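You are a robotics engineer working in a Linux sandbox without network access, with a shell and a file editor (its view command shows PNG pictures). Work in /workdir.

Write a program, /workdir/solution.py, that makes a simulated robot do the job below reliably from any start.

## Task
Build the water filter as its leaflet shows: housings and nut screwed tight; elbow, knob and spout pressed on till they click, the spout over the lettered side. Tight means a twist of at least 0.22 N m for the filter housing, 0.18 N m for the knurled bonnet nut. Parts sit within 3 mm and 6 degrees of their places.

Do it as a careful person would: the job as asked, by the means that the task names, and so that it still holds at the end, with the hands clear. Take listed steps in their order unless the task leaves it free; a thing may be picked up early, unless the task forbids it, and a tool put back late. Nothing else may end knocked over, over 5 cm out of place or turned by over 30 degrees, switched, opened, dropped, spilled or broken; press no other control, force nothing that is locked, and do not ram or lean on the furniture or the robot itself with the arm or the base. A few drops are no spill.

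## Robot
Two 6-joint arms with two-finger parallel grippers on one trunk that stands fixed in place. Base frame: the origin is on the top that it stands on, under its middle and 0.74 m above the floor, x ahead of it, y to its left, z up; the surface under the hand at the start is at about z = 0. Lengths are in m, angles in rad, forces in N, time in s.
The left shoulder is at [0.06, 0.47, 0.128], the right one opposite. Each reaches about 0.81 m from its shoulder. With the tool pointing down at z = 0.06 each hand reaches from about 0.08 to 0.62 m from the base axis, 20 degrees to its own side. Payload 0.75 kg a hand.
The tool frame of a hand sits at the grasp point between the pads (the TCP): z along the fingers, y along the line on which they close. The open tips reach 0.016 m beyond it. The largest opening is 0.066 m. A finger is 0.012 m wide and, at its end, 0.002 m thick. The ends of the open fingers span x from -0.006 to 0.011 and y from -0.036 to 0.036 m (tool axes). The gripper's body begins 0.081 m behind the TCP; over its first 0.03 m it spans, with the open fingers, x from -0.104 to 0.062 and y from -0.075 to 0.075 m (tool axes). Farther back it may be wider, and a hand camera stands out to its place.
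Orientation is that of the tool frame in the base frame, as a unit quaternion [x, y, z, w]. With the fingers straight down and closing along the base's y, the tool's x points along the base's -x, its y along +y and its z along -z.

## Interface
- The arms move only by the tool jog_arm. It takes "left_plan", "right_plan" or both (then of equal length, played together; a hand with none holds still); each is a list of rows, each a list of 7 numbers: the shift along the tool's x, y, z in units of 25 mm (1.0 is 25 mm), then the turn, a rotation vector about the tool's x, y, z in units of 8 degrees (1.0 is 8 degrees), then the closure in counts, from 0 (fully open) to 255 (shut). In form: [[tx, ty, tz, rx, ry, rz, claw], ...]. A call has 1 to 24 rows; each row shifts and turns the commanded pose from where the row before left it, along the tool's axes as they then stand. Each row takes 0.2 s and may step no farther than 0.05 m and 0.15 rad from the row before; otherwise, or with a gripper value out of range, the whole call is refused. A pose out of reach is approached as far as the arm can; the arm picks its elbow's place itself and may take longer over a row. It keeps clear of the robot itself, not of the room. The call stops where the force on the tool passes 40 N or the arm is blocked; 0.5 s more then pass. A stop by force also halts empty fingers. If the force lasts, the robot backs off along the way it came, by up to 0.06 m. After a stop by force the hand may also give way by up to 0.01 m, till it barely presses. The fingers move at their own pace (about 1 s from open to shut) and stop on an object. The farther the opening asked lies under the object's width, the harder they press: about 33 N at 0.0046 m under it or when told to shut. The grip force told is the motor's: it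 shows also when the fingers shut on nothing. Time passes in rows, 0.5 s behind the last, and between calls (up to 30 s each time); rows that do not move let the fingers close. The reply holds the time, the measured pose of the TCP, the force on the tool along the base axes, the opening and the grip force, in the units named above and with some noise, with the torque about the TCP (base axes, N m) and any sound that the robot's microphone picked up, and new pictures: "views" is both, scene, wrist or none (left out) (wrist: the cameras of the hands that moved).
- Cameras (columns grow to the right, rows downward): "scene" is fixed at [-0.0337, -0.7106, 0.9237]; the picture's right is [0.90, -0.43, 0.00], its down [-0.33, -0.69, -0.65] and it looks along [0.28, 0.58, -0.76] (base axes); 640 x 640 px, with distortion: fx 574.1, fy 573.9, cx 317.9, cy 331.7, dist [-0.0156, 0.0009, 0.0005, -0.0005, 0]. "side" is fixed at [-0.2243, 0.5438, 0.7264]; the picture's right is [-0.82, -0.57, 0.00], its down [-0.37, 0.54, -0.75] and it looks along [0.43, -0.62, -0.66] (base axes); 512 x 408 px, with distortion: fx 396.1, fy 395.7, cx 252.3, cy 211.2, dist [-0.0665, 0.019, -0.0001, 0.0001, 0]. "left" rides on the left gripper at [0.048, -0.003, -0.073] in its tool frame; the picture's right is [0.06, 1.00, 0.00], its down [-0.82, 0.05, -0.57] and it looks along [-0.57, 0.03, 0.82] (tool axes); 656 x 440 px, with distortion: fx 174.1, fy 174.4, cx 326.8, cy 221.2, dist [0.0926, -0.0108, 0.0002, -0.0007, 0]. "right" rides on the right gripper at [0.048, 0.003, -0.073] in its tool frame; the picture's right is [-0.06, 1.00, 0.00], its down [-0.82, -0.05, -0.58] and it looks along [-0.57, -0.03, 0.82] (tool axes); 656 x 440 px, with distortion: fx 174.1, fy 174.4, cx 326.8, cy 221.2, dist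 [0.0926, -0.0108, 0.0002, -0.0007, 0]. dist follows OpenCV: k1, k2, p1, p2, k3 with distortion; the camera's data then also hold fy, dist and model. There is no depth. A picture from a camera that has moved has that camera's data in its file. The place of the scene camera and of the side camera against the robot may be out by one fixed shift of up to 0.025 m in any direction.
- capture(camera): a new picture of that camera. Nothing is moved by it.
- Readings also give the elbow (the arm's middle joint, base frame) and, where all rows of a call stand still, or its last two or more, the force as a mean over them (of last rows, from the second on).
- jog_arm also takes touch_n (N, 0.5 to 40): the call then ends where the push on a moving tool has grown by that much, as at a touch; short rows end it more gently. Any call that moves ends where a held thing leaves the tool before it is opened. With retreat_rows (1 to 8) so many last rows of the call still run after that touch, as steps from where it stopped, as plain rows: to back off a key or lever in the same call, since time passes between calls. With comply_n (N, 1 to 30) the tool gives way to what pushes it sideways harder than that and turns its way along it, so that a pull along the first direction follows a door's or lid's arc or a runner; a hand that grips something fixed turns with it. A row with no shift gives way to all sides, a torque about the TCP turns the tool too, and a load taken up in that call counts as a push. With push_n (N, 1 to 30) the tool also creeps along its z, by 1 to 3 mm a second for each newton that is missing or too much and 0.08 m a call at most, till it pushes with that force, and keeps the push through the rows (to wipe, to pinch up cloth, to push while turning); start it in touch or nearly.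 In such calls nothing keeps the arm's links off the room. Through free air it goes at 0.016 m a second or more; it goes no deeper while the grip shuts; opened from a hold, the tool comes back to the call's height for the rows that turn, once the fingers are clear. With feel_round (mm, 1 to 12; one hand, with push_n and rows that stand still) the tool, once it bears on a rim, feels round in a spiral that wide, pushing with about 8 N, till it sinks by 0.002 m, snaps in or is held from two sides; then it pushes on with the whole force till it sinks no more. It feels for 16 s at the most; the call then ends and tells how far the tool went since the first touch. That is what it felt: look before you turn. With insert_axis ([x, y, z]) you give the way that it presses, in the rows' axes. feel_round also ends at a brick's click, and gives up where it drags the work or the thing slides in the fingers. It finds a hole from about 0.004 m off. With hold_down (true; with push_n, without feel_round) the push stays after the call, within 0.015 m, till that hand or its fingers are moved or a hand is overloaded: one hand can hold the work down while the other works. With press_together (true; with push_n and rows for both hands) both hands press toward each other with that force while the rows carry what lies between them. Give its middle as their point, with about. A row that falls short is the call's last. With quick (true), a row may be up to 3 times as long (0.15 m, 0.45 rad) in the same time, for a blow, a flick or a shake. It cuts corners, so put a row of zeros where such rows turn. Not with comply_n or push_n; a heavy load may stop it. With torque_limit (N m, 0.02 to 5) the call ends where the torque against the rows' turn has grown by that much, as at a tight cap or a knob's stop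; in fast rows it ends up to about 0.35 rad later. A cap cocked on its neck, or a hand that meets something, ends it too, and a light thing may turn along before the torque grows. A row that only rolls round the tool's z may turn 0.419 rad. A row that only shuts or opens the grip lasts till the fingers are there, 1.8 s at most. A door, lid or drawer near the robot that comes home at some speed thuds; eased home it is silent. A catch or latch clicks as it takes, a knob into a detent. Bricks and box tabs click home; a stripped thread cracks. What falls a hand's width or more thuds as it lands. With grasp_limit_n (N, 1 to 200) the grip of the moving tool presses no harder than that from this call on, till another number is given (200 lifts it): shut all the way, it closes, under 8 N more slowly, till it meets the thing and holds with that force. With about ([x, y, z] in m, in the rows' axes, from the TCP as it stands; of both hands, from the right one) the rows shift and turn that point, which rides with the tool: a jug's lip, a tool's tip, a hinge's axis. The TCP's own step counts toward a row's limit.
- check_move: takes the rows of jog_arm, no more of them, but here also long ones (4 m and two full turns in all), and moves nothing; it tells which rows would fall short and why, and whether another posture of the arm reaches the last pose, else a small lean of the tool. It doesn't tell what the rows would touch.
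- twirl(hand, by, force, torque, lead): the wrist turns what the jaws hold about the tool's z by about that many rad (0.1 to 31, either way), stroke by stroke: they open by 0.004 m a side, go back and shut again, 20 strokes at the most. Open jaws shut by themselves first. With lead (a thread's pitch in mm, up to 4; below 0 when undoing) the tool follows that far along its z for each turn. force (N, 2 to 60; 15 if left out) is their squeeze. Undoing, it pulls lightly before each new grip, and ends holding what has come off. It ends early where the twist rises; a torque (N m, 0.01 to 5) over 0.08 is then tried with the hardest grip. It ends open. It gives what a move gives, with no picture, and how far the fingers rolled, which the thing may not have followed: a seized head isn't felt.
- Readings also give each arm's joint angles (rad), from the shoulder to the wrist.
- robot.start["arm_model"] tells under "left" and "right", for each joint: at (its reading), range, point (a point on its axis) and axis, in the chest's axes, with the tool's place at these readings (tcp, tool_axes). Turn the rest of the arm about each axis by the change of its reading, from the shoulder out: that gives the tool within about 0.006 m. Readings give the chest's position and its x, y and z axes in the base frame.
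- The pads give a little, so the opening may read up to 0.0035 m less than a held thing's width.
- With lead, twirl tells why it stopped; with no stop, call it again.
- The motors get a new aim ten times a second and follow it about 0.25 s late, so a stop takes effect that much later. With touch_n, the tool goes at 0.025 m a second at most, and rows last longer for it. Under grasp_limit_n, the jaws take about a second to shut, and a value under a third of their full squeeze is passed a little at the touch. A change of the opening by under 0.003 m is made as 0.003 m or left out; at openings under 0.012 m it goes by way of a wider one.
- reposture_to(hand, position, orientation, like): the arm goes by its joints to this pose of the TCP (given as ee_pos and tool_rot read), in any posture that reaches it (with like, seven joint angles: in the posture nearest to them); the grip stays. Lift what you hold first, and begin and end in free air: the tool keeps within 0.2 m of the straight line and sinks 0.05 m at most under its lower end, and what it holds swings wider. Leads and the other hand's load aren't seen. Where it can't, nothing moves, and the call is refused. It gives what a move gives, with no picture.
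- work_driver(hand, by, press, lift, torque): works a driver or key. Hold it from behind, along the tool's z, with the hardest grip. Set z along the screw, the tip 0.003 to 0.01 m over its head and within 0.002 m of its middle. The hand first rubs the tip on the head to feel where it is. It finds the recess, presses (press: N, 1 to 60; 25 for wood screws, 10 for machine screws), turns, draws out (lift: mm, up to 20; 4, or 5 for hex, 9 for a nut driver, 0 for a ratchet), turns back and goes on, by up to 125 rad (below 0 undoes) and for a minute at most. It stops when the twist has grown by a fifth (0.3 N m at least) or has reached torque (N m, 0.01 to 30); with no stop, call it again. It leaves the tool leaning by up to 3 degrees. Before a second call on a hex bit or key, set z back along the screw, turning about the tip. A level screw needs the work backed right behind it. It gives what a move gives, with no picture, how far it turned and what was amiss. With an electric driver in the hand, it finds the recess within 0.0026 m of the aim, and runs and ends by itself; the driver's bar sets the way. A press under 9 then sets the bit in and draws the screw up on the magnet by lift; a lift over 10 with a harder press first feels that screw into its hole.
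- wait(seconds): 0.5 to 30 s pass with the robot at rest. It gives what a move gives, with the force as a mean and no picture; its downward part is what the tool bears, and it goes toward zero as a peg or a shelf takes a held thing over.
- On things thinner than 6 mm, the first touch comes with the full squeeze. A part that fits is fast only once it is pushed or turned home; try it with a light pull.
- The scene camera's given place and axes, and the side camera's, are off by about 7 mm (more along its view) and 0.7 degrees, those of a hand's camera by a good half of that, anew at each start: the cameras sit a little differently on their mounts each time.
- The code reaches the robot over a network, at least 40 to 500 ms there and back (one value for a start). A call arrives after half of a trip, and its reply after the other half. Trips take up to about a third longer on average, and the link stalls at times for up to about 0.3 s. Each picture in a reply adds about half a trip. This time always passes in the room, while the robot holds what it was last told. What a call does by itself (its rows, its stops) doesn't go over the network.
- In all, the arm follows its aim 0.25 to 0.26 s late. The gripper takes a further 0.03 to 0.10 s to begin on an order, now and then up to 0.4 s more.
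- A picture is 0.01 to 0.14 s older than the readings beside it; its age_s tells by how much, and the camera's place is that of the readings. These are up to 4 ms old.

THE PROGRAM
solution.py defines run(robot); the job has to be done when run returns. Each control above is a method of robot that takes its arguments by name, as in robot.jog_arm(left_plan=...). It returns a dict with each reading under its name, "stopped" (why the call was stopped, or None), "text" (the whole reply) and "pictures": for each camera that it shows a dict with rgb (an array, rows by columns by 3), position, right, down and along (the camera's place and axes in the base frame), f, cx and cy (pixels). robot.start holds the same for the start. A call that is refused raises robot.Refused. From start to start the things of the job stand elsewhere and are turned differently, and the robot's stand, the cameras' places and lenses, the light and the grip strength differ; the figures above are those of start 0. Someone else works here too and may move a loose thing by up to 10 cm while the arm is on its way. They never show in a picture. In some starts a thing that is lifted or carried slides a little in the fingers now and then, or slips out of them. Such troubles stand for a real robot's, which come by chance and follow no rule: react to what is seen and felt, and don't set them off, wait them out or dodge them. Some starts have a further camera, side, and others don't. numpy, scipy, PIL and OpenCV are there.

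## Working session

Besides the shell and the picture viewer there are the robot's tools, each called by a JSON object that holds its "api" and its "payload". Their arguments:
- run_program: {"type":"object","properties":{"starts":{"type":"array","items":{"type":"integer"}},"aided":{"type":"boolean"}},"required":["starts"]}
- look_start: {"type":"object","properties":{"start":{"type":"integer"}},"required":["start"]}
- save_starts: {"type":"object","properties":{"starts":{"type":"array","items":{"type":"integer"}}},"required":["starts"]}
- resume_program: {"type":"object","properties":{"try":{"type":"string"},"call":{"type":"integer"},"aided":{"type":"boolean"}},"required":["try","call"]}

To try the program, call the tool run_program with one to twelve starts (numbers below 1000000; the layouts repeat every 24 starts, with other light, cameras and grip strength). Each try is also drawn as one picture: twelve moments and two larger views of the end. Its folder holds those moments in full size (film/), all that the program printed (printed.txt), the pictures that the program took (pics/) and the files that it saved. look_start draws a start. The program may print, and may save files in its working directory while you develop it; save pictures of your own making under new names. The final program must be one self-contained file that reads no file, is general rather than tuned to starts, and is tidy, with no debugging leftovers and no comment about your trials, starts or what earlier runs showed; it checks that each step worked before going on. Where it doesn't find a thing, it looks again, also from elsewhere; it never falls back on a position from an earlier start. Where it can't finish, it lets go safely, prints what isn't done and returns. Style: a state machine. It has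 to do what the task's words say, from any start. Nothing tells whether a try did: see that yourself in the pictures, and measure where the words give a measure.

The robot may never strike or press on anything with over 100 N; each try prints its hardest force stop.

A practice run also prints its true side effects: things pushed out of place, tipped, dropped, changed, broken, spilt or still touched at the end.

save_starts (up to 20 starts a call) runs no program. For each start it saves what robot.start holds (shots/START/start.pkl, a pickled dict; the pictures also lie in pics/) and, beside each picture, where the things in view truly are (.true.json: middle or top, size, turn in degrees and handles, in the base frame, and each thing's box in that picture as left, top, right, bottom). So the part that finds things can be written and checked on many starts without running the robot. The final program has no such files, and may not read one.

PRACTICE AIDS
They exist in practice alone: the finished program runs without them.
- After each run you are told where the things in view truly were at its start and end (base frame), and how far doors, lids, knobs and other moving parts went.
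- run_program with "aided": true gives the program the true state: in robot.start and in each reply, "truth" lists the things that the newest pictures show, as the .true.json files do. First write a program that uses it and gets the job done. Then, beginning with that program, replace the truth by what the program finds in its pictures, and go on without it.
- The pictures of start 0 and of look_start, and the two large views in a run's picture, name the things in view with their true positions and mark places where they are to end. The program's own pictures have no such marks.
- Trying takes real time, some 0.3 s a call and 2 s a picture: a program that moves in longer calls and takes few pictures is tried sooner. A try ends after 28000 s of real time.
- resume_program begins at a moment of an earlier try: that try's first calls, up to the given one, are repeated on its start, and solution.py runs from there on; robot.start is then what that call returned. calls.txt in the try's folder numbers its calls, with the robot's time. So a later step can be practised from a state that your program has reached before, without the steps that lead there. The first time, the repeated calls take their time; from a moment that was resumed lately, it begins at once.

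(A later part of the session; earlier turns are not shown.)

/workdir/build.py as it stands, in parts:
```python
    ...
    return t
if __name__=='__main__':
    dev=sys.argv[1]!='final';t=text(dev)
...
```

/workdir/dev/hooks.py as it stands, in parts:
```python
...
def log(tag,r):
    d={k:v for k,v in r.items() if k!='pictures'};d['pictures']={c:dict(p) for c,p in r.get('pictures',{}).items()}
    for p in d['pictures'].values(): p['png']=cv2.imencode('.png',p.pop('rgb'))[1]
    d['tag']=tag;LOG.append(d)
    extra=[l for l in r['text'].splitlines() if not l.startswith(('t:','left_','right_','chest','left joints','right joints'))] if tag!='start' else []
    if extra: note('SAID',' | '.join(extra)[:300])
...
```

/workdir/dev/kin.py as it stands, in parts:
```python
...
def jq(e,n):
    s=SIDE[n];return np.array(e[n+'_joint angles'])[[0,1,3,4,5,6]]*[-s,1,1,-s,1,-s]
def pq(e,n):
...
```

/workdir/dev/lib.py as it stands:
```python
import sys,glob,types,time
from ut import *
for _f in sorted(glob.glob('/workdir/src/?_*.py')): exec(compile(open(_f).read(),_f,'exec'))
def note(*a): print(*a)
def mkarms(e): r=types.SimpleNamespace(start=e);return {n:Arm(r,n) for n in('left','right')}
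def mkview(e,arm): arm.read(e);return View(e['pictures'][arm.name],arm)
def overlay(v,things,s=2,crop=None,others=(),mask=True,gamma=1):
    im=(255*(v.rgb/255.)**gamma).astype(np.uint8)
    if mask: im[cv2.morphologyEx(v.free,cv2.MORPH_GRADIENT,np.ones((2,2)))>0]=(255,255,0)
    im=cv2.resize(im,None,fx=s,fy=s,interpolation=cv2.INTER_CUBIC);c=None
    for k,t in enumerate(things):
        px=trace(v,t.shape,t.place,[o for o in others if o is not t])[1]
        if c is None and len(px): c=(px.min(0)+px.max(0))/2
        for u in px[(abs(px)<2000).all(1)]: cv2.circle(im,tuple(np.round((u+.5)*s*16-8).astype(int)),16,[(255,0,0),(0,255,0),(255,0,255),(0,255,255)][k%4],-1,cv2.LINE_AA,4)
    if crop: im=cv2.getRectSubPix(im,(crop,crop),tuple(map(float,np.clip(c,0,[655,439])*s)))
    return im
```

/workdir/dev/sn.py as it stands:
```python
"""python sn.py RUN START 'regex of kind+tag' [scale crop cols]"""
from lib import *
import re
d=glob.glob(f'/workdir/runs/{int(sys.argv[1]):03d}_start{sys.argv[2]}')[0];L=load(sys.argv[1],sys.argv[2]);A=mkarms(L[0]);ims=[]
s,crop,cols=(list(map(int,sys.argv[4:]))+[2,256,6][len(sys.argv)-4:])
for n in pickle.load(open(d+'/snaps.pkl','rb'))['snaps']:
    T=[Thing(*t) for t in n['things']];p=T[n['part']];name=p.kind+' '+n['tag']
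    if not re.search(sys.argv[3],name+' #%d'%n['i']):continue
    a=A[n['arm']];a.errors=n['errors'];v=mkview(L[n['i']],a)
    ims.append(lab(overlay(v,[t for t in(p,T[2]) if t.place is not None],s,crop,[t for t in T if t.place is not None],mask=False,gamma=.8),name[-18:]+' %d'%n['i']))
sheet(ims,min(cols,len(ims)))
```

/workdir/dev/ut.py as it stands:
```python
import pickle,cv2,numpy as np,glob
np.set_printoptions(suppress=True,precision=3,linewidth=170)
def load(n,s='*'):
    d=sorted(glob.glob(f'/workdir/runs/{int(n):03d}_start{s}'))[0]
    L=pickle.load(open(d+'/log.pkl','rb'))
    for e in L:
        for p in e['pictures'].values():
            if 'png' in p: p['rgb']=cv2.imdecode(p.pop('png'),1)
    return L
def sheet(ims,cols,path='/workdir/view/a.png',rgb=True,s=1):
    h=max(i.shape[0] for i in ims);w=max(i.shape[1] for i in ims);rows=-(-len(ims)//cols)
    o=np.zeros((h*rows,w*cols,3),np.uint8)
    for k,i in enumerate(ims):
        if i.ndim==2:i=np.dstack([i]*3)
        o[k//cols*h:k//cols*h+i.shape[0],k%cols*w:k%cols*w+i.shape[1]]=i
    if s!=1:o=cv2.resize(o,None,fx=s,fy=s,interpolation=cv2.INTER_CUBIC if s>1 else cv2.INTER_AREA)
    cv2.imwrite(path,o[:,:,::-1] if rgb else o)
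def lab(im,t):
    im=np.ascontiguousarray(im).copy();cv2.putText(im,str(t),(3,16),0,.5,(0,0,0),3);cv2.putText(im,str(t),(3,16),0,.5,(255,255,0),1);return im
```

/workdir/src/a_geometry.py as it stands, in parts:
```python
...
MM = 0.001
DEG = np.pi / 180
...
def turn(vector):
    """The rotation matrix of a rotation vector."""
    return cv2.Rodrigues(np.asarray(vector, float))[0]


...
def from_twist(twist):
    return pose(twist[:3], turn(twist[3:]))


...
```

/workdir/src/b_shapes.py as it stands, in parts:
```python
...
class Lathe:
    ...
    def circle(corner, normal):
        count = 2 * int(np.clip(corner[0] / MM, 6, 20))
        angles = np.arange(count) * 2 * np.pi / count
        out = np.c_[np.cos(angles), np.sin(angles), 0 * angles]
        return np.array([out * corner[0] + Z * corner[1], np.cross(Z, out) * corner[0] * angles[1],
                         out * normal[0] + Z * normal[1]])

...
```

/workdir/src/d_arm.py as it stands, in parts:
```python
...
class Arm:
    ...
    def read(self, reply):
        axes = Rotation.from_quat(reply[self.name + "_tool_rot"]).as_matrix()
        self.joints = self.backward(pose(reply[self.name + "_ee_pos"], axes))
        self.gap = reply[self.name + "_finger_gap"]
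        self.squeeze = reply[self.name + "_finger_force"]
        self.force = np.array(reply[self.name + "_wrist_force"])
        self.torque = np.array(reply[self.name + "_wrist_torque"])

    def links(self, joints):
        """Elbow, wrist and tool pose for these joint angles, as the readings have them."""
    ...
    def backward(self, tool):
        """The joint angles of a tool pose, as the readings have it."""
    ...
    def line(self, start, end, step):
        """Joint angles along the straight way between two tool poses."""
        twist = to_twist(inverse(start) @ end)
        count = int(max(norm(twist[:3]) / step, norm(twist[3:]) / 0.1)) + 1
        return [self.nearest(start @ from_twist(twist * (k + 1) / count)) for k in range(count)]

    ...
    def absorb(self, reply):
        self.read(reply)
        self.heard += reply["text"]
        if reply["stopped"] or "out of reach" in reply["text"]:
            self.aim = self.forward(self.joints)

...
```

{"api": "run_program", "payload": {"starts": [2,3,4], "aided": true}}

```text
start 2: the program ran to its end; ended at 500 s after 265 calls; force stops 0; side effects: filter housing0 is still touched; picture: runs/012_start2/film.png
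truly, at the start (base frame, m): filter base middle [0.151, -0.059, 0.028], turned -89.0 degrees; green check valve middle [0.256, 0.154, 0.006], turned -74.0 degrees; red gasket middle [0.053, 0.255, 0.014], turned -75.0 degrees; pleated sediment cartridge middle [0.161, 0.22, 0.043], turned -129.0 degrees; cartridge stopper middle [0.251, -0.382, 0.024], turned -100.0 degrees; red gasket middle [0.077, 0.166, 0.014], turned -75.0 degrees; carbon cartridge middle [0.327, 0.209, 0.043], turned -120.0 degrees; cartridge stopper middle [0.242, -0.432, 0.024], turned -100.0 degrees; brass valve core middle [0.061, -0.29, 0.023], turned -115.0 degrees; spout collar middle [0.024, -0.171, 0.008], turned -125.0 degrees; inlet elbow middle [0.263, -0.316, 0.029], turned -100.0 degrees; filter housing middle [0.368, 0.132, 0.065], turned -65.0 degrees; filter housing middle [0.419, 0.231, 0.065], turned -118.0 degrees; knurled bonnet nut middle [0.308, -0.176, 0.007], turned -77.0 degrees; blue tap knob middle [0.355, -0.369, 0.012], turned -112.0 degrees; gooseneck spout middle [0.211, -0.482, 0.072], turned -100.0 degrees
truly, at the end (base frame, m): filter base middle [0.151, -0.058, 0.028], turned -89.0 degrees; red gasket middle [0.149, 0.019, 0.043], turned -32.0 degrees; pleated sediment cartridge middle [0.15, 0.018, 0.087], turned -59.0 degrees; cartridge stopper middle [0.149, 0.018, 0.135], turned -120.0 degrees; red gasket middle [0.151, -0.066, 0.039], turned -68.0 degrees; carbon cartridge middle [0.151, -0.067, 0.087], turned -120.0 degrees; cartridge stopper middle [0.149, -0.067, 0.135], turned -7.0 degrees; brass valve core middle [0.061, -0.29, 0.023], turned -115.0 degrees; spout collar middle [0.024, -0.171, 0.008], turned -125.0 degrees; inlet elbow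 middle [0.115, 0.037, 0.048], turned 71.0 degrees; filter housing middle [0.151, -0.067, 0.106], turned -72.0 degrees; filter housing middle [0.419, 0.231, 0.065], turned -118.0 degrees; knurled bonnet nut middle [0.308, -0.176, 0.007], turned -77.0 degrees; blue tap knob middle [0.355, -0.369, 0.012], turned -112.0 degrees; gooseneck spout middle [0.21, -0.483, 0.072], turned -100.0 degrees; fittings rack middle [0.246, -0.398, 0.011], turned -100.0 degrees

start 3: the program ran to its end; ended at 433 s after 258 calls; force stops 0; side effects: filter cartridge1 on the floor; filter housing0 is still touched; picture: runs/012_start3/film.png
truly, at the start (base frame, m): filter base middle [0.147, -0.069, 0.028], turned -91.0 degrees; green check valve middle [0.039, 0.13, 0.006], turned -90.0 degrees; red gasket middle [0.07, 0.296, 0.014], turned -115.0 degrees; pleated sediment cartridge middle [0.218, 0.215, 0.043], turned -79.0 degrees; cartridge stopper middle [0.245, -0.352, 0.024], turned -85.0 degrees; red gasket middle [0.032, 0.212, 0.014], turned -115.0 degrees; carbon cartridge middle [0.33, 0.207, 0.043], turned -88.0 degrees; cartridge stopper middle [0.25, -0.402, 0.024], turned -85.0 degrees; brass valve core middle [0.08, -0.333, 0.023], turned -107.0 degrees; spout collar middle [0.098, -0.266, 0.008], turned -94.0 degrees; inlet elbow middle [0.239, -0.285, 0.029], turned -85.0 degrees; filter housing middle [0.279, 0.06, 0.065], turned -104.0 degrees; filter housing middle [0.327, 0.28, 0.065], turned -57.0 degrees; knurled bonnet nut middle [0.271, -0.161, 0.007], turned -90.0 degrees; blue tap knob middle [0.339, -0.319, 0.012], turned -64.0 degrees; gooseneck spout middle [0.234, -0.458, 0.072], turned -85.0 degrees
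truly, at the end (base frame, m): filter base middle [0.147, -0.069, 0.028], turned -91.0 degrees; red gasket middle [0.15, 0.007, 0.041], turned -64.0 degrees; pleated sediment cartridge middle [0.149, 0.006, 0.087], turned -15.0 degrees; cartridge stopper middle [0.149, 0.007, 0.131], turned -120.0 degrees; red gasket middle [0.148, -0.078, 0.038], turned -38.0 degrees; carbon cartridge middle [-0.398, -0.074, -0.723], turned 31.0 degrees; cartridge stopper middle [0.044, -0.041, 0.011], turned -28.0 degrees; brass valve core middle [0.08, -0.333, 0.023], turned -107.0 degrees; spout collar middle [0.098, -0.266, 0.008], turned -94.0 degrees; inlet elbow middle [0.15, 0.072, 0.061], turned -91.0 degrees; filter housing middle [0.147, -0.078, 0.106], turned -166.0 degrees; filter housing middle [0.327, 0.28, 0.065], turned -57.0 degrees; knurled bonnet nut middle [0.271, -0.161, 0.007], turned -90.0 degrees; blue tap knob middle [0.339, -0.319, 0.012], turned -64.0 degrees; gooseneck spout middle [0.234, -0.458, 0.072], turned -84.0 degrees; fittings rack middle [0.246, -0.367, 0.011], turned -84.0 degrees

start 4: the program ran to its end; ended at 438 s after 246 calls; force stops 0; side effects: filter housing0 is still touched; picture: runs/012_start4/film.png
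truly, at the start (base frame, m): filter base middle [0.213, -0.04, 0.028], turned -90.0 degrees; green check valve middle [0.164, 0.149, 0.006], turned -78.0 degrees; red gasket middle [0.218, 0.341, 0.014], turned -85.0 degrees; pleated sediment cartridge middle [0.214, 0.157, 0.043], turned -85.0 degrees; cartridge stopper middle [0.264, -0.316, 0.024], turned -88.0 degrees; red gasket middle [0.226, 0.249, 0.014], turned -85.0 degrees; carbon cartridge middle [0.309, 0.152, 0.043], turned -78.0 degrees; cartridge stopper middle [0.266, -0.366, 0.024], turned -88.0 degrees; brass valve core middle [0.057, -0.271, 0.023], turned -68.0 degrees; spout collar middle [0.131, -0.254, 0.008], turned -120.0 degrees; inlet elbow middle [0.261, -0.249, 0.029], turned -88.0 degrees; filter housing middle [0.348, 0.052, 0.065], turned -69.0 degrees; filter housing middle [0.374, 0.273, 0.065], turned -115.0 degrees; knurled bonnet nut middle [0.358, -0.315, 0.007], turned -95.0 degrees; blue tap knob middle [0.354, -0.415, 0.012], turned -101.0 degrees; gooseneck spout middle [0.242, -0.418, 0.072], turned -91.0 degrees
truly, at the end (base frame, m): filter base middle [0.213, -0.04, 0.028], turned -90.0 degrees; green check valve middle [0.213, 0.094, 0.036], turned -85.0 degrees; red gasket middle [0.213, 0.037, 0.043], turned 118.0 degrees; pleated sediment cartridge middle [0.213, 0.036, 0.087], turned -14.0 degrees; cartridge stopper middle [0.214, 0.037, 0.133], turned -63.0 degrees; red gasket middle [0.213, -0.048, 0.04], turned -34.0 degrees; carbon cartridge middle [0.213, -0.049, 0.087], turned -91.0 degrees; cartridge stopper middle [0.214, -0.048, 0.133], turned 14.0 degrees; brass valve core middle [0.057, -0.271, 0.023], turned -68.0 degrees; spout collar middle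 [0.131, -0.254, 0.008], turned -120.0 degrees; inlet elbow middle [0.213, 0.102, 0.061], turned -91.0 degrees; filter housing middle [0.212, -0.047, 0.107], turned -59.0 degrees; filter housing middle [0.374, 0.273, 0.065], turned -115.0 degrees; knurled bonnet nut middle [0.358, -0.315, 0.007], turned -95.0 degrees; blue tap knob middle [0.354, -0.415, 0.012], turned -101.0 degrees; gooseneck spout middle [0.242, -0.419, 0.072], turned -91.0 degrees
```

```bash
cd /workdir && for s in 2 3; do echo S$s; grep -E "PLAN|SAID|SLID|  end|TRUE after" runs/012_start$s/notes.txt | cut -c1-125; done; echo; grep -E "SAID|  end|TRUE after" runs/012_start4/notes.txt | cut -c1-90
```

```text
S2
[38] PLAN check valve left 0.8 lean 0 yaws -59 1
[58]   end [-0.1  0.7 49.1] [-0.4 -2.9  4.5] [0.26 0.13 0.06]
[62]   TRUE after [-134.    -0.7   36. ] [0.03, 0.042] yaw 79.0 tilt 0 | mine [-134.   -0.   36.] | base [0.151, -0.059] -89.
[62] PLAN elbow right 2.1 lean -10 yaws 80 91
[96]   end [ 5.9  0.1 37.9] [ 2.   2.1 34.1] [-0.35  0.13 -0.02]
[100]   TRUE after [-94.6 -34.4  48. ] [0.03, 0.065] yaw 160.0 tilt 180 | mine [-141.7   -0.    60.5] | base [0.151, -0.059] 
[100] PLAN gasket left 8.2 lean 0 yaws -75 -29
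[109] hold SLID [ 1.2  0.1  0.9  2.  -1.9  2.8] [0.32 0.68 0.69 0.68] gap 0.0042
[118]   end [-0.9 -0.9 43.5] [-0.4  3.9  3.1] [0.23 0.16 0.01]
[122]   TRUE after [-76.   -0.7  43. ] [0.04, 0.047] yaw 57.0 tilt 2 | mine [-76.    0.   32.5] | base [0.151, -0.059] -89.0
[122] PLAN gasket left 8.3 lean 0 yaws -15 1
[129] hold SLID [ 1.9  0.2  1.2  1.7 -3.2  3.3] [0.31 0.69 0.69 0.7 ] gap 0.0044
[137]   end [-0.5  0.2 43.3] [-3.6 18.7 -2.7] [-0.2  -0.16  0.03]
[141]   TRUE after [ 8.   0.9 44. ] [0.04, 0.048] yaw 22.0 tilt 2 | mine [ 9.  -0.  32.5] | base [0.151, -0.059] -89.0
[141] PLAN sediment cartridge left -0.8 lean 0 yaws -69 1
[164]   end [ 0.5  0.5 43.7] [ 1.3 -6.8 15.1] [0.34 0.14 0.02]
[168]   TRUE after [-76.    0.3  87. ] [0.044, 0.129] yaw 30.0 tilt 0 | mine [-76.   -0.   86.5] | base [0.151, -0.059] -89.0
[168] PLAN carbon cartridge left 1.2 lean -20 yaws -45 -44
[190]   end [ 1.2  0.4 44. ] [-0.5 -9.4 12.8] [-0.08 -0.05 -0.04]
[194]   TRUE after [ 9.   0.8 87. ] [0.044, 0.129] yaw -31.0 tilt 0 | mine [ 9.   0.  86.5] | base [0.151, -0.059] -89.0
[194] PLAN stopper right 0.8 lean 0 yaws 20 1
[213]   end [  1.3  -0.  124.6] [ 2.4 16.4 13. ] [-0.19  0.07  0.01]
[217]   TRUE after [-76.    0.3 135. ] [0.124, 0.147] yaw -31.0 tilt 1 | mine [-76.   0. 131.] | base [0.151, -0.059] -89.0
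[217] PLAN stopper right 1.6 lean -10 yaws -85 1
[228] hold SLID [  1.    0.1  -0.1  -0.  -14.1   0. ] [0.34 0.43 0.43 0.43] gap 0.0127
[236]   end [  0.3   0.1 128.6] [ 1.3  4.4 15.8] [-0.29  0.15 -0.09]
[240]   TRUE after [  9.   -2.2 135. ] [0.121, 0.149] yaw 82.0 tilt 15 | mine [  9.   0. 131.] | base [0.151, -0.059] -89.0
[240] PLAN housing left 1.3 lean -20 yaws -50 -59
[264]   end [ 1.  -0.4 37.2] [  1.  -13.   15.2] [0.4  0.05 0.06]
S3
[38] PLAN check valve left 1.0 lean 0 yaws 30 0
[56]   end [ 0.7  0.4 51.5] [-0.3 -4.3 14.3] [0.33 0.09 0.01]
[60]   TRUE after [-134.     0.7   36. ] [0.03, 0.042] yaw -32.0 tilt 0 | mine [-134.    0.   36.] | base [0.147, -0.069] -91
[60] PLAN elbow right 2.1 lean -10 yaws 95 90
[85] SAID heard: snap
[85]   end [ 0.2  0.2 42.8] [ 0.1 -0.3 21.5] [ 0.28 -0.23 -0.04]
[89]   TRUE after [-141.     0.5   61. ] [0.043, 0.078] yaw 0.0 tilt 0 | mine [-141.7    0.    60.5] | base [0.147, -0.069] -
[89] PLAN gasket left 8.3 lean 0 yaws -85 -30
[99] hold SLID [ 1.   0.2  0.8  1.6 -2.3  2.6] [0.39 0.62 0.62 0.62] gap 0.0036
[108]   end [-0.5  0.3 43.4] [ 0.  -3.8  4.2] [0.37 0.   0.01]
[112]   TRUE after [-76.    1.7  41. ] [0.034, 0.048] yaw 27.0 tilt 8 | mine [-76.    0.   32.5] | base [0.147, -0.069] -91.0
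[112] PLAN gasket left 8.8 lean 0 yaws -85 0
[130]   end [-0.5  0.2 44.2] [-0.2 -4.2  0.2] [ 0.15 -0.1  -0.03]
[134]   TRUE after [ 9.   1.2 43. ] [0.039, 0.047] yaw 54.0 tilt 2 | mine [ 9.   0.  32.5] | base [0.147, -0.069] -91.0
[134] PLAN sediment cartridge left -0.8 lean 0 yaws -64 0
[152]   end [ 0.2  0.8 43.9] [ 0.7 -3.7 13.5] [ 0.28  0.22 -0.02]
[156]   TRUE after [-75.    0.7  87. ] [0.044, 0.129] yaw 76.0 tilt 0 | mine [-76.    0.   86.5] | base [0.147, -0.069] -91.0
[156] PLAN carbon cartridge left 1.5 lean 20 yaws -43 60
[164] hold SLID [-1.5  0.2  0.4 -0.2 -9.  -0.2] [0.45 0.6  0.48 0.47] gap 0.0322
[176]   end [ 2.4 -0.6 56.1] [ 2.5 -7.  12.6] [ 0.39  0.09 -0.12]
[179] SAID heard: thud, thud
[180]   TRUE after [  13.5 -543.8 -723. ] [-0.747, -0.699] yaw 122.0 tilt 90 | mine [ 9.   0.  86.5] | base [0.147, -0.069] -
[180] PLAN stopper right 0.4 lean 0 yaws 35 0
[205]   end [  0.3   0.  119.1] [ 2.1  7.3 20.5] [-0.5   0.    0.02]
[209]   TRUE after [-76.    0.7 131. ] [0.12, 0.142] yaw -29.0 tilt 0 | mine [-76.   0. 131.] | base [0.147, -0.069] -91.0
[209] PLAN stopper right 1.6 lean -10 yaws -70 0
[220] hold SLID [  0.    0.    1.2   0.2 -11.6  -0.1] [0.55 0.65 0.65 0.64] gap 0.0127
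[229]   end [  0.4  -1.3 114.1] [0.4 1.5 4.4] [-0.31  0.12 -0.05]
[233]   TRUE after [-76.    0.7 131. ] [0.12, 0.142] yaw -29.0 tilt 0 | mine [  9.   0. 131.] | base [0.147, -0.069] -91.0
[233] PLAN housing right 1.2 lean -20 yaws 61 0
[257]   end [-0.   2.6 39.4] [-1.6  1.5 18.3] [-0.75  0.33 -0.22]

[57]   end [ 0.5  0.2 50.9] [ 0.5 -1.7 14. ] [ 0.22  0.1  -0.04]
[61]   TRUE after [-134.    0.   36.] [0.03, 0.042] yaw 5.0 tilt 0 | mine [-134.    0.   3
[85] SAID heard: snap
[85]   end [ 0.1 -0.1 42.8] [ 4.  10.8 21.9] [-0.2   0.32  0.13]
[89]   TRUE after [-142.    0.   61.] [0.043, 0.078] yaw -1.0 tilt 0 | mine [-141.7    0. 
[106]   end [-1.9 -0.7 44. ] [-2.8  9.1  1.5] [0.16 0.17 0.01]
[110]   TRUE after [-77.   0.  43.] [0.037, 0.048] yaw 208.0 tilt 6 | mine [-76.    0.   3
[126]   end [ 0.  -0.3 43.7] [ 1.3 -1.5  3.6] [ 0.23  0.13 -0.02]
[130]   TRUE after [ 8.  0. 42.] [0.037, 0.048] yaw 56.0 tilt 4 | mine [ 9.   0.  32.5] | 
[148]   end [-0.1  0.3 44.1] [ 2.  -3.8 12.5] [ 0.35  0.17 -0.01]
[152]   TRUE after [-76.   0.  87.] [0.044, 0.129] yaw 76.0 tilt 0 | mine [-76.    0.   86
[174]   end [ 1.1  1.  43.1] [ 0.4 -2.6 11.6] [ 0.28  0.06 -0.02]
[178]   TRUE after [ 9.  0. 87.] [0.044, 0.129] yaw -1.0 tilt 0 | mine [ 9.   0.  86.5] | 
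[196]   end [ -1.8   1.4 121.1] [ 5.3 14.9 13.4] [-0.37  0.03  0.03]
[200]   TRUE after [-77.   1. 133.] [0.119, 0.147] yaw 27.0 tilt 10 | mine [-76.   0. 131.
[218]   end [ -1.5   1.7 121.4] [ 3.6  7.3 14.5] [-0.41  0.04  0.04]
[222]   TRUE after [  8.   1. 133.] [0.12, 0.146] yaw 104.0 tilt 8 | mine [  9.  -0. 131.]
[245]   end [ 1.7  1.6 39.5] [ 2.2 -9.3 12.3] [ 0.28  0.12 -0.01]
```

```bash
cd /workdir && awk -F'[][]' '$2>=68 && $2<=100' runs/012_start2/notes.txt | cut -c1-110 | grep -v ==; echo; awk -F'[][]' '$2>=224 && $2<=237' runs/012_start2/notes.txt | cut -c1-110| grep -v ==; echo;  awk -F'[][]' '$2>=162 && $2<=177' runs/012_start3/notes.txt | cut -c1-110| grep -v ==; cd dev; python sn.py 12 2 'elbow|stopper' 2 230 7
```

```text
[68]   creep [ 0.3 -0.2  0.3]
[69] part moved [ 0.1 -0.   0.2 -8.3 -6.2  4.3] [0.521]
[69]   TRUE at [258.9 107.5  29. ] [0.011, 0.046] yaw -11.0 tilt 0 | mine [258.4 106.9  27.9] | base [0.151, -
[70] pinch [-0.7 -0.4 14.1] gap 0.0164
[70] hold kept [-0.2  0.1 -0.1  0.4  0.1  0.2] [0.36 0.36 0.36 0.33] gap 0.0164
[70]   TRUE shut [258.9 106.5  29. ] [0.011, 0.046] yaw -12.0 tilt 1 | mine [258.1 106.5  28. ] | base [0.151,
[71] travel 17 margin 2 ends [17. 20.]
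[72] hold kept [-0.1  0.1  0.   0.4 -0.4  0.1] [0.34 0.35 0.35 0.36] gap 0.0164
[72] base moved [-0.2 -0.7  0.3 -1.8  1.8 -2.7] [0.517]
[72]   TRUE over [-143.1   -5.5   82. ] [0.064, 0.1] yaw -1.0 tilt 1 | mine [-143.2   -6.4   82.2] | base [0.1
[74] hold kept [-0.1  0.1  0.   0.1 -0.4  0.1] [0.31 0.32 0.31 0.28] gap 0.0164
[74] base moved [-0.   0.  -0.3  0.7  1.9  2.4] [0.505]
[74]   TRUE near [-141.     3.5   77. ] [0.059, 0.094] yaw -1.0 tilt 1 | mine [-141.2    3.4   76.8] | base [0
[74]   creep [-3.4  0.5 -3.3]
[75]   creep [ 1.3 -0.1 -1.5]
[76]   creep [ 0.4 -0.3 -0.8]
[77]   creep [0.1 0.7 0.9]
[78]   creep [0.  0.8 1. ]
[79]   creep [-1.   0.8  1.1]
[80]   creep [-0.9  0.8  1.1]
[81]   creep [0.6 0.7 1.1]
[82]   creep [-0.8  0.7  1. ]
[83]   creep [-0.9  0.7  1. ]
[84]   creep [0.5 0.4 1.1]
[85]   creep [ 0.1 -0.3 -0.2]
[85]   foot [-0.3 -0.1 56.2] [ -2.4 -13.3  -1.7] [-0.17  0.02  0.05]
[86]   foot [-3.5  0.3 56.6] [0.4 3.2 3.5] [-0.27 -0.02  0.01]
[87]   foot [-3.3 -0.3 54.3] [-0.6  1.2  4.7] [-0.06  0.02  0.02]
[88]   foot [-3.7 -0.1 54.3] [ 1.4  2.6 10.1] [-0.3   0.24  0.01]
[89]   foot [-3.8 -0.1 54.3] [ 0.6  6.5 14.1] [-0.32  0.03  0.  ]
[90]   foot [-3.8 -0.1 54.3] [ 2.4 10.8 18.7] [-0.25 -0.12 -0.03]
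[91]   foot [-3.8 -0.2 54.3] [ 1.8 11.  22.7] [-0.18  0.09 -0.03]
[92]   foot [-3.2 -0.  53.9] [ 1.3  5.8 24. ] [-0.13  0.24  0.  ]
[93]   foot [ 4.3  0.2 40.9] [ 1.5 -4.1 17.4] [ 0.33 -0.01 -0.05]
[94]   foot [ 6.1  0.  38. ] [-0.2 -2.4 24.6] [-0.33  0.09  0.04]
[95]   foot [ 6.   0.  37.9] [ 0.9 -1.2 29.1] [-0.35  0.07  0.03]
[96]   foot [ 5.9  0.1 37.9] [ 2.   2.1 34.1] [-0.35  0.13 -0.02]
[96]   end [ 5.9  0.1 37.9] [ 2.   2.1 34.1] [-0.35  0.13 -0.02]
[97]   TRUE in [-131.     0.3   70. ] [0.046, 0.094] yaw -2.0 tilt 43 | mine [-136.3    0.3   55.2] | base [0.
[100] base moved [ 0.  -0.1  0.1 -0.   0.8 -0.9] [0.516]
[100]   TRUE after [-94.6 -34.4  48. ] [0.03, 0.065] yaw 160.0 tilt 180 | mine [-141.7   -0.    60.5] | base [
[100] PLAN gasket left 8.2 lean 0 yaws -75 -29
[100] travel 25 margin 8 ends [30. 58.]

[224] pinch [-0.1  1.1 16.1] gap 0.0127
[224] hold kept [-0.1  0.   0.1 -0.1 -0.1  0.2] [0.51 0.52 0.52 0.55] gap 0.0127
[224]   TRUE shut [374.5  83.5  24. ] [0.013, 0.035] yaw -11.0 tilt 0 | mine [374.5  83.3  24.3] | base [0.151
[225] travel 21 margin 2 ends [19. 20.]
[226] hold kept [ 0.1  0.1  0.1 -0.1  0.1  0.1] [0.38 0.43 0.43 0.43] gap 0.0127
[226] base moved [-0.4  0.8 -0.2 -5.1 -0.7 -1.2] [0.58]
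[226]   TRUE over [  8.9  -3.2 156. ] [0.145, 0.167] yaw 75.0 tilt 1 | mine [  8.5  -3.3 155.8] | base [0.151,
[228] hold SLID [  1.    0.1  -0.1  -0.  -14.1   0. ] [0.34 0.43 0.43 0.43] gap 0.0127
[228] base moved [-0.1  0.1  0.  -4.1 -0.4 -0.9] [0.613]
[228]   TRUE near [ 11.1   2.8 151. ] [0.14, 0.162] yaw 75.0 tilt 1 | mine [ 10.4   2.2 150.5] | base [0.151, 
[228]   creep [-5.1  1.5 -8.8]
[229]   creep [-0.4 -0.4 -8.4]
[230]   creep [-0.  -0.6 -4.1]
[231]   creep [0.3 0.7 0.3]
[232]   creep [0.3 0.6 1.3]
[232]   foot [  0.6  -0.3 129.7] [ 0.7 10.3  2.7] [-0.29 -0.03 -0.02]
[233]   foot [ -0.4  -0.1 129.3] [ 1.1 10.6  8. ] [-0.32  0.13 -0.05]
[234]   foot [  0.2  -0.1 129.1] [ 1.7 11.5 10.8] [-0.28 -0.04 -0.05]
[235]   foot [  0.1   0.  129.1] [ 0.9  4.4 10.3] [-0.01  0.08 -0.02]
[236]   foot [  0.3   0.1 128.6] [ 1.3  4.4 15.8] [-0.29  0.15 -0.09]
[236]   end [  0.3   0.1 128.6] [ 1.3  4.4 15.8] [-0.29  0.15 -0.09]
[237]   TRUE in [  9.9  -3.2 140. ] [0.128, 0.152] yaw 76.0 tilt 4 | mine [  9.4  -2.6 139.3] | base [0.151, -

[162]   creep [ 0.8 -0.6  1.4]
[163] part moved [ 0.2 -0.  -0.1 -0.   0.2  0. ] [0.534]
[163]   TRUE at [-279.2  178.2   43. ] [0.0, 0.085] yaw 3.0 tilt 0 | mine [-278.1  178.3   41.2] | base [0.147
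[164] pinch [-0.5 -0.1 13.5] gap 0.0322
[164] hold SLID [-1.5  0.2  0.4 -0.2 -9.  -0.2] [0.45 0.6  0.48 0.47] gap 0.0322
[164]   TRUE shut [-279.2  178.2   43. ] [0.0, 0.085] yaw 3.0 tilt 0 | mine [-274.1  183.3   40.7] | base [0.1
[165] travel 29 margin 2 ends [22. 20.]
[167] hold kept [-0.2 -0.  -0.1  0.1 -0.   0.5] [0.66 0.66 0.64 0.59] gap 0.0322
[167] base moved [-0.2  0.2 -0.1 -1.  -1.2 -2.4] [0.678]
[167]   TRUE over [ 12.1  -3.8 121. ] [0.075, 0.166] yaw 105.0 tilt 8 | mine [  6.6  -1.8 118.7] | base [0.147
[169] hold kept [ 0.1 -0.   0.   0.1  0.   0.4] [0.67 0.67 0.64 0.59] gap 0.0322
[169] base moved [ 0.3  0.  -0.1 -1.3 -0.8 -0.1] [0.669]
[169]   TRUE near [ 14.   -1.8 112. ] [0.066, 0.157] yaw 106.0 tilt 9 | mine [  8.1   0.5 110.2] | base [0.147
[169]   creep [-0.7 -0.9 -9.7]
[170]   creep [-0.5  0.1 -6.2]
[171]   creep [-0.7  0.1 -1.5]
[172]   creep [ 0.7  0.2 -0.4]
[173]   creep [1.5 0.2 0.4]
[174]   creep [ 0.  -0.2  1.1]
[174]   foot [-0.2 -0.  56.9] [-0.9  1.5  2.3] [ 0.24 -0.09 -0.11]
[175]   foot [ 1.8 -0.4 56.1] [ 1.8 -5.3  8.1] [ 0.45  0.04 -0.15]
[176]   foot [ 2.4 -0.6 56.1] [ 2.5 -7.  12.6] [ 0.39  0.09 -0.12]
[176]   end [ 2.4 -0.6 56.1] [ 2.5 -7.  12.6] [ 0.39  0.09 -0.12]
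[177]   TRUE in [ 16.   -1.7 101. ] [0.055, 0.146] yaw 106.0 tilt 9 | mine [10.9 -0.4 98.6] | base [0.147, -0.
```

View /workdir/view/a.png

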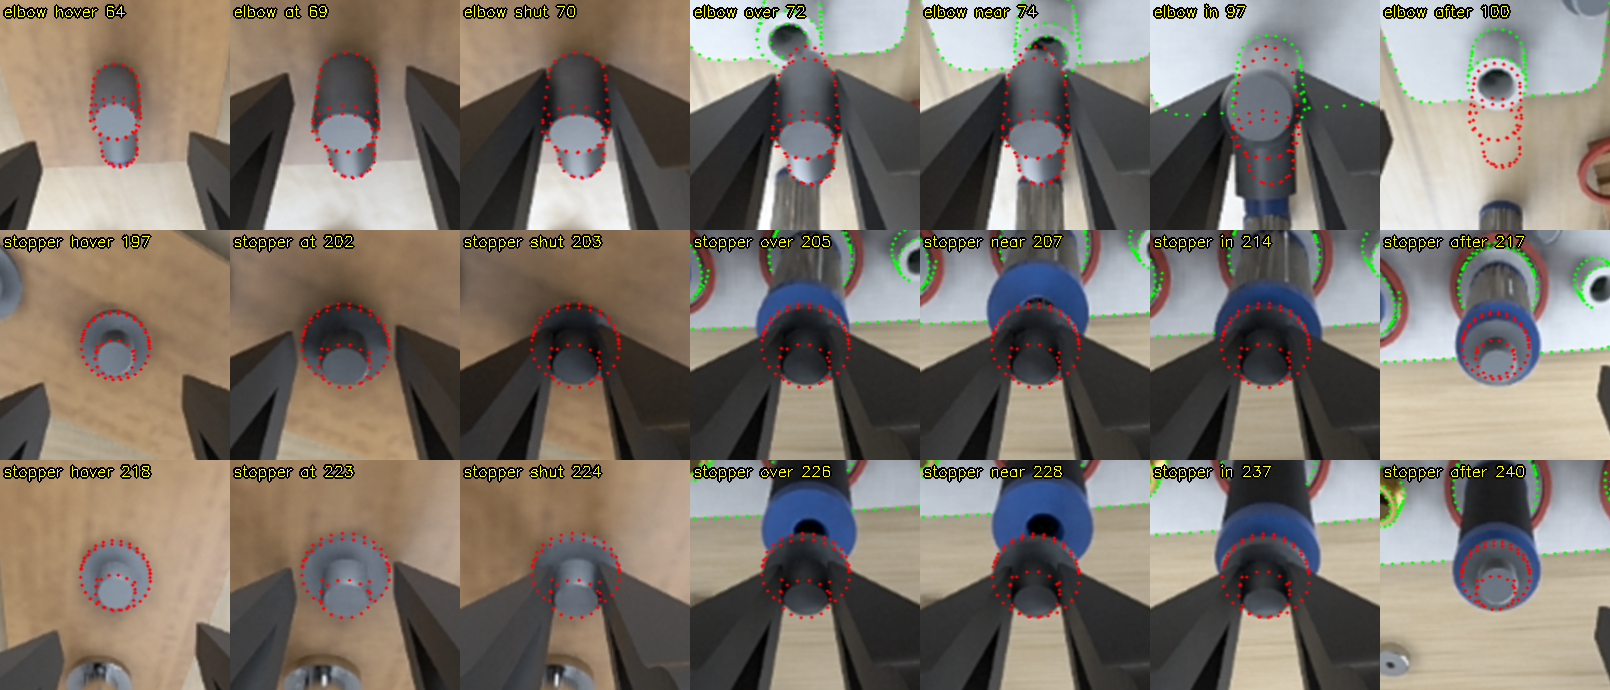

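```bash
cd /workdir/dev && export OMP_NUM_THREADS=1 OPENBLAS_NUM_THREADS=1 && cat > lag.py <<'E'
from lib import *
def replay(r,s):
    d=glob.glob(f'/workdir/runs/{r:03d}_start{s}')[0];L=pickle.load(open(d+'/log.pkl','rb'));A=mkarms(L[0]);out=[]
    for i,e in enumerate(L[1:],1):
        for n,a in A.items():
            rows=e['args'].get(n+'_plan')
            if rows is None: continue
            aims=[a.backward(a.aim)]
            for row in rows: a.aim=a.aim@from_twist(np.array(row[:6])*np.repeat([.025,8*DEG],3));aims.append(a.backward(a.aim))
            q0=a.joints;a.absorb(e);out.append(dict(i=i,arm=n,aims=np.array(aims),q0=q0,q=a.joints,f=a.force,raw=np.array(e[n+'_joint angles'])))
    return out
if __name__=='__main__':
    for o in replay(12,2):
        if 72<=o['i']<=87 or 204<=o['i']<=212 or 46<=o['i']<=58: print(o['i'],len(o['aims'])-1,'daim',np.round((o['aims'][-1]-o['aims'][0])[:5]/MM,1),'dq',np.round((o['q']-o['q0'])[:5]/MM,1),'lag',np.round((o['aims'][-1]-o['q'])[:5]/MM,1))
E
python lag.py
```

```text
46 2 daim [0. 0. 0. 0. 0.] dq [ 4.3  0.8  1.3  4.5 -0.3] lag [ -3.2  13.3   3.3  -3.7 -20.5]
47 4 daim [  0.  -77.9 -47.1   1.9  97.3] dq [ -1.5 -50.6 -37.   -2.2  93.9] lag [ -1.7 -13.9  -6.7   0.4 -17.1]
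48 14 daim [-337.    41.4 -207.6   -7.4  185.6] dq [-332.5   15.8 -201.8   -6.6  184.9] lag [ -6.2  11.6 -12.5  -0.4 -16.4]
49 3 daim [ -0.   15.3  31.    7.7 -41.8] dq [ -0.9  14.7  15.1   0.2 -38. ] lag [ -5.3  12.3   3.4   7.1 -20.2]
50 1 daim [0. 0. 0. 0. 0.] dq [0. 0. 0. 0. 0.] lag [ -5.3  12.3   3.4   7.1 -20.2]
51 1 daim [  7.9   3.9   8.7   0.1 -12.7] dq [  3.8   8.4   4.7   2.8 -11.6] lag [ -1.2   7.8   7.5   4.4 -21.2]
52 1 daim [ -6.4   3.   10.1   0.  -13.1] dq [ -5.7   4.2   7.3   4.6 -10.4] lag [ -2.    6.6  10.3  -0.2 -23.9]
53 1 daim [ 0.4  0.6  3.8  0.  -4.4] dq [ 0.4  1.1  3.5 -3.7 -1.7] lag [ -1.9   6.1  10.6   3.5 -26.6]
54 1 daim [ 4.1  1.6 -0.9  0.  -0.7] dq [ 0.2 -0.7  1.4 -0.5 -2.6] lag [  2.    8.4   8.3   4.1 -24.6]
55 1 daim [ 1.6  1.2 -0.4  0.  -0.9] dq [-0.4  1.7 -0.   2.1 -2.2] lag [  4.    7.9   7.9   2.  -23.4]
56 1 daim [ 1.1  0.4  0.9  0.  -1.3] dq [ 0.9  0.2  2.   0.5 -0.2] lag [  4.2   8.1   6.9   1.5 -24.5]
57 2 daim [ -0.    5.5   6.4   0.1 -12. ] dq [  2.1   4.9   3.3  -0.9 -12.1] lag [  2.1   8.8  10.    2.5 -24.3]
58 2 daim [ 0.   3.4  3.8  0.  -7.2] dq [ 0.   2.   6.2  0.1 -8.2] lag [  2.   10.1   7.6   2.4 -23.3]
72 18 daim [  859.8   900.  -1329.1  -107.5   373.7] dq [  873.4   899.9 -1332.5  -114.2   372.8] lag [ -6.2  -5.    3.    2.  -17.2]
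73 2 daim [-20.6 -25.2  32.3  18.  -25.3] dq [-20.9  -0.2  19.    9.4 -20.6] lag [ -5.9 -30.   16.2  10.6 -22. ]
74 1 daim [0. 0. 0. 0. 0.] dq [ 0.   0.1  0.2  0.  -0.3] lag [ -5.9 -30.1  16.   10.6 -21.7]
75 1 daim [11.1  2.   7.8 -0.8 -9.8] dq [ 8.4 -0.5  7.1  0.7 -7.7] lag [ -3.2 -27.6  16.7   9.1 -23.8]
76 1 daim [-5.   1.3  2.8  0.3 -4.2] dq [-1.9 -0.6  4.1  0.9 -6.2] lag [ -6.3 -25.7  15.5   8.6 -21.8]
77 1 daim [-0.7 -0.3  3.1  0.1 -2.8] dq [-0.4  2.5  0.4 -1.3  2.7] lag [ -6.6 -28.5  18.2   9.9 -27.2]
78 1 daim [ 0.   2.5 -3.  -0.   0.5] dq [-0.2 -0.3  0.8  0.  -0.5] lag [ -6.4 -25.7  14.4   9.9 -26.2]
79 1 daim [ 0.2  2.7 -3.4 -0.   0.7] dq [-1.9  0.8 -1.   0.3  0.3] lag [ -4.3 -23.8  11.9   9.6 -25.7]
80 1 daim [ 5.9  2.2 -2.5 -0.3  0.3] dq [ 0.2 -0.1  0.1 -0.  -0.1] lag [  1.4 -21.5   9.4   9.3 -25.4]
81 1 daim [ 1.6  2.2 -2.6 -0.2  0.3] dq [ 2.9 -0.6  1.1 -0.4 -0.5] lag [  0.  -18.7   5.7   9.5 -24.6]
82 1 daim [-6.4  2.7 -3.4  0.1  0.7] dq [-2.7  0.9 -1.9  0.4  1. ] lag [ -3.7 -16.9   4.2   9.3 -24.9]
83 1 daim [ 5.5  2.  -2.1 -0.2  0.1] dq [-0.2  0.1 -0.1  0.   0.1] lag [  1.9 -15.    2.2   9.  -24.8]
84 1 daim [ 1.5  1.9 -2.  -0.2  0.1] dq [ 2.7  0.3 -0.2 -0.4 -0.1] lag [  0.7 -13.4   0.4   9.2 -24.6]
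85 1 daim [-0.7  1.7 -1.7  0.1 -0. ] dq [-1.1 -3.   1.7  1.5 -4.4] lag [  1.1  -8.7  -3.    7.8 -20.3]
86 2 daim [  0.    2.9   8.5   0.  -11.4] dq [  0.7   2.   -3.7  -0.6 -10. ] lag [  0.4  -7.9   9.2   8.5 -21.7]
87 1 daim [-0.   8.3  5.  -0.1  1.3] dq [ -0.3  -1.6  10.9   3.4 -11.5] lag [ 0.7  2.1  3.4  5.  -8.9]
204 4 daim [  0.7 -98.2 -67.6  -0.  139.7] dq [ -3.8 -83.2 -54.4   2.3 133.6] lag [  2.9  -5.8   3.8   0.1 -20. ]
205 18 daim [  956.8   870.2 -1468.8    11.8   625.3] dq [  964.4   873.7 -1476.1     7.2   623.6] lag [ -4.8  -9.3  11.1   4.8 -18.3]
206 2 daim [-19.5 -37.3  55.5   7.4 -39.5] dq [-22.2  -5.3  34.7   7.7 -30.2] lag [ -2.1 -41.3  32.    4.5 -27.6]
207 1 daim [0. 0. 0. 0. 0.] dq [ 0.  -4.   5.   0.4 -3. ] lag [ -2.2 -37.3  26.9   4.1 -24.6]
208 1 daim [ 10.1  -4.2  17.8   0.2 -13.4] dq [ 7.1 -3.6 15.  -2.2 -9.8] lag [  0.8 -38.   29.7   6.4 -28.2]
209 2 daim [  0.    0.   13.3   0.  -13.3] dq [ -0.1  -3.   18.    0.4 -16.9] lag [  0.9 -35.   25.    6.  -24.6]
210 2 daim [  0.    0.3  12.9   0.  -13.2] dq [ -0.4  -6.6  17.    1.2 -16.2] lag [  1.4 -28.1  21.    4.8 -21.6]
211 2 daim [ -0.    0.4  12.6  -0.  -13.1] dq [  0.4  -4.4   8.3  -0.7 -10.1] lag [  1.  -23.2  25.3   5.5 -24.5]
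212 1 daim [ 0.   7.5  4.6  0.2 -0.1] dq [  0.   -5.4  12.3  -1.1 -11.1] lag [  1.  -10.3  17.6   6.7 -13.6]
```

```bash
cd /workdir/dev && export OMP_NUM_THREADS=1 OPENBLAS_NUM_THREADS=1 && cat > lag2.py <<'E'
from lag import *
D=[]
for r,s in ((12,2),(12,3),(12,4),(10,2),(10,3)):
    d=glob.glob(f'/workdir/runs/{r:03d}_start{s}')[0];import re
    con=set(int(m) for m in re.findall(r'\[(\d+)\]   (?:foot|TRUE in)',open(d+'/notes.txt').read()));con|={c+1 for c in con}
    A=mkarms(pickle.load(open(d+'/log.pkl','rb'))[0])
    for o in replay(r,s):
        if o['i'] in con: continue
        a=A[o['arm']];el,wr,t=a.links(o['q']);u=turn(Z*o['q'][0])[:,0];R=lambda p:(p-a.shoulder)@u;h=(wr+t[:3,3])/2
        o['lever']=[R(h),.3*R(el)+.2*R(wr)+.5*R(h),.3*R(wr)+.7*R(h)-R(el),0,R(h)-R(wr)];o['s']=s
        o['last']=o['aims'][-1]-o['aims'][max(-3,-len(o['aims']))];D.append(o)
pickle.dump(D,open('/tmp/lag.pkl','wb'))
ims=[]
for s in (2,3,4):
  for j in (0,1,2,4):
    im=np.full((300,400,3),255,np.uint8);x0,x1=[(0,.7),(0,.6),(0,.4),0,(-.06,.06)][j]
    for g in range(-40,41,10): cv2.line(im,(0,150-g*3),(400,150-g*3),(200,200,200) if g else (0,0,0))
    for o in D:
        dq=(o['q']-o['q0'])[j]
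        if o['s']!=s or abs(dq)<.002 or dq*o['last'][j]<=0: continue
        big=abs(o['last'][j])>.02
        cv2.circle(im,(int((o['lever'][j]-x0)/(x1-x0)*400),int(150-(o['aims'][-1]-o['q'])[j]*3000)),3,((255,0,0) if dq>0 else (0,0,255)) if o['arm']=='left' else ((255,150,0) if dq>0 else (0,170,170)),1 if big else -1)
    ims.append(lab(im,f's{s} j{j}'))
sheet(ims,4)
E
python lag2.py
```

```text
(no output)
```

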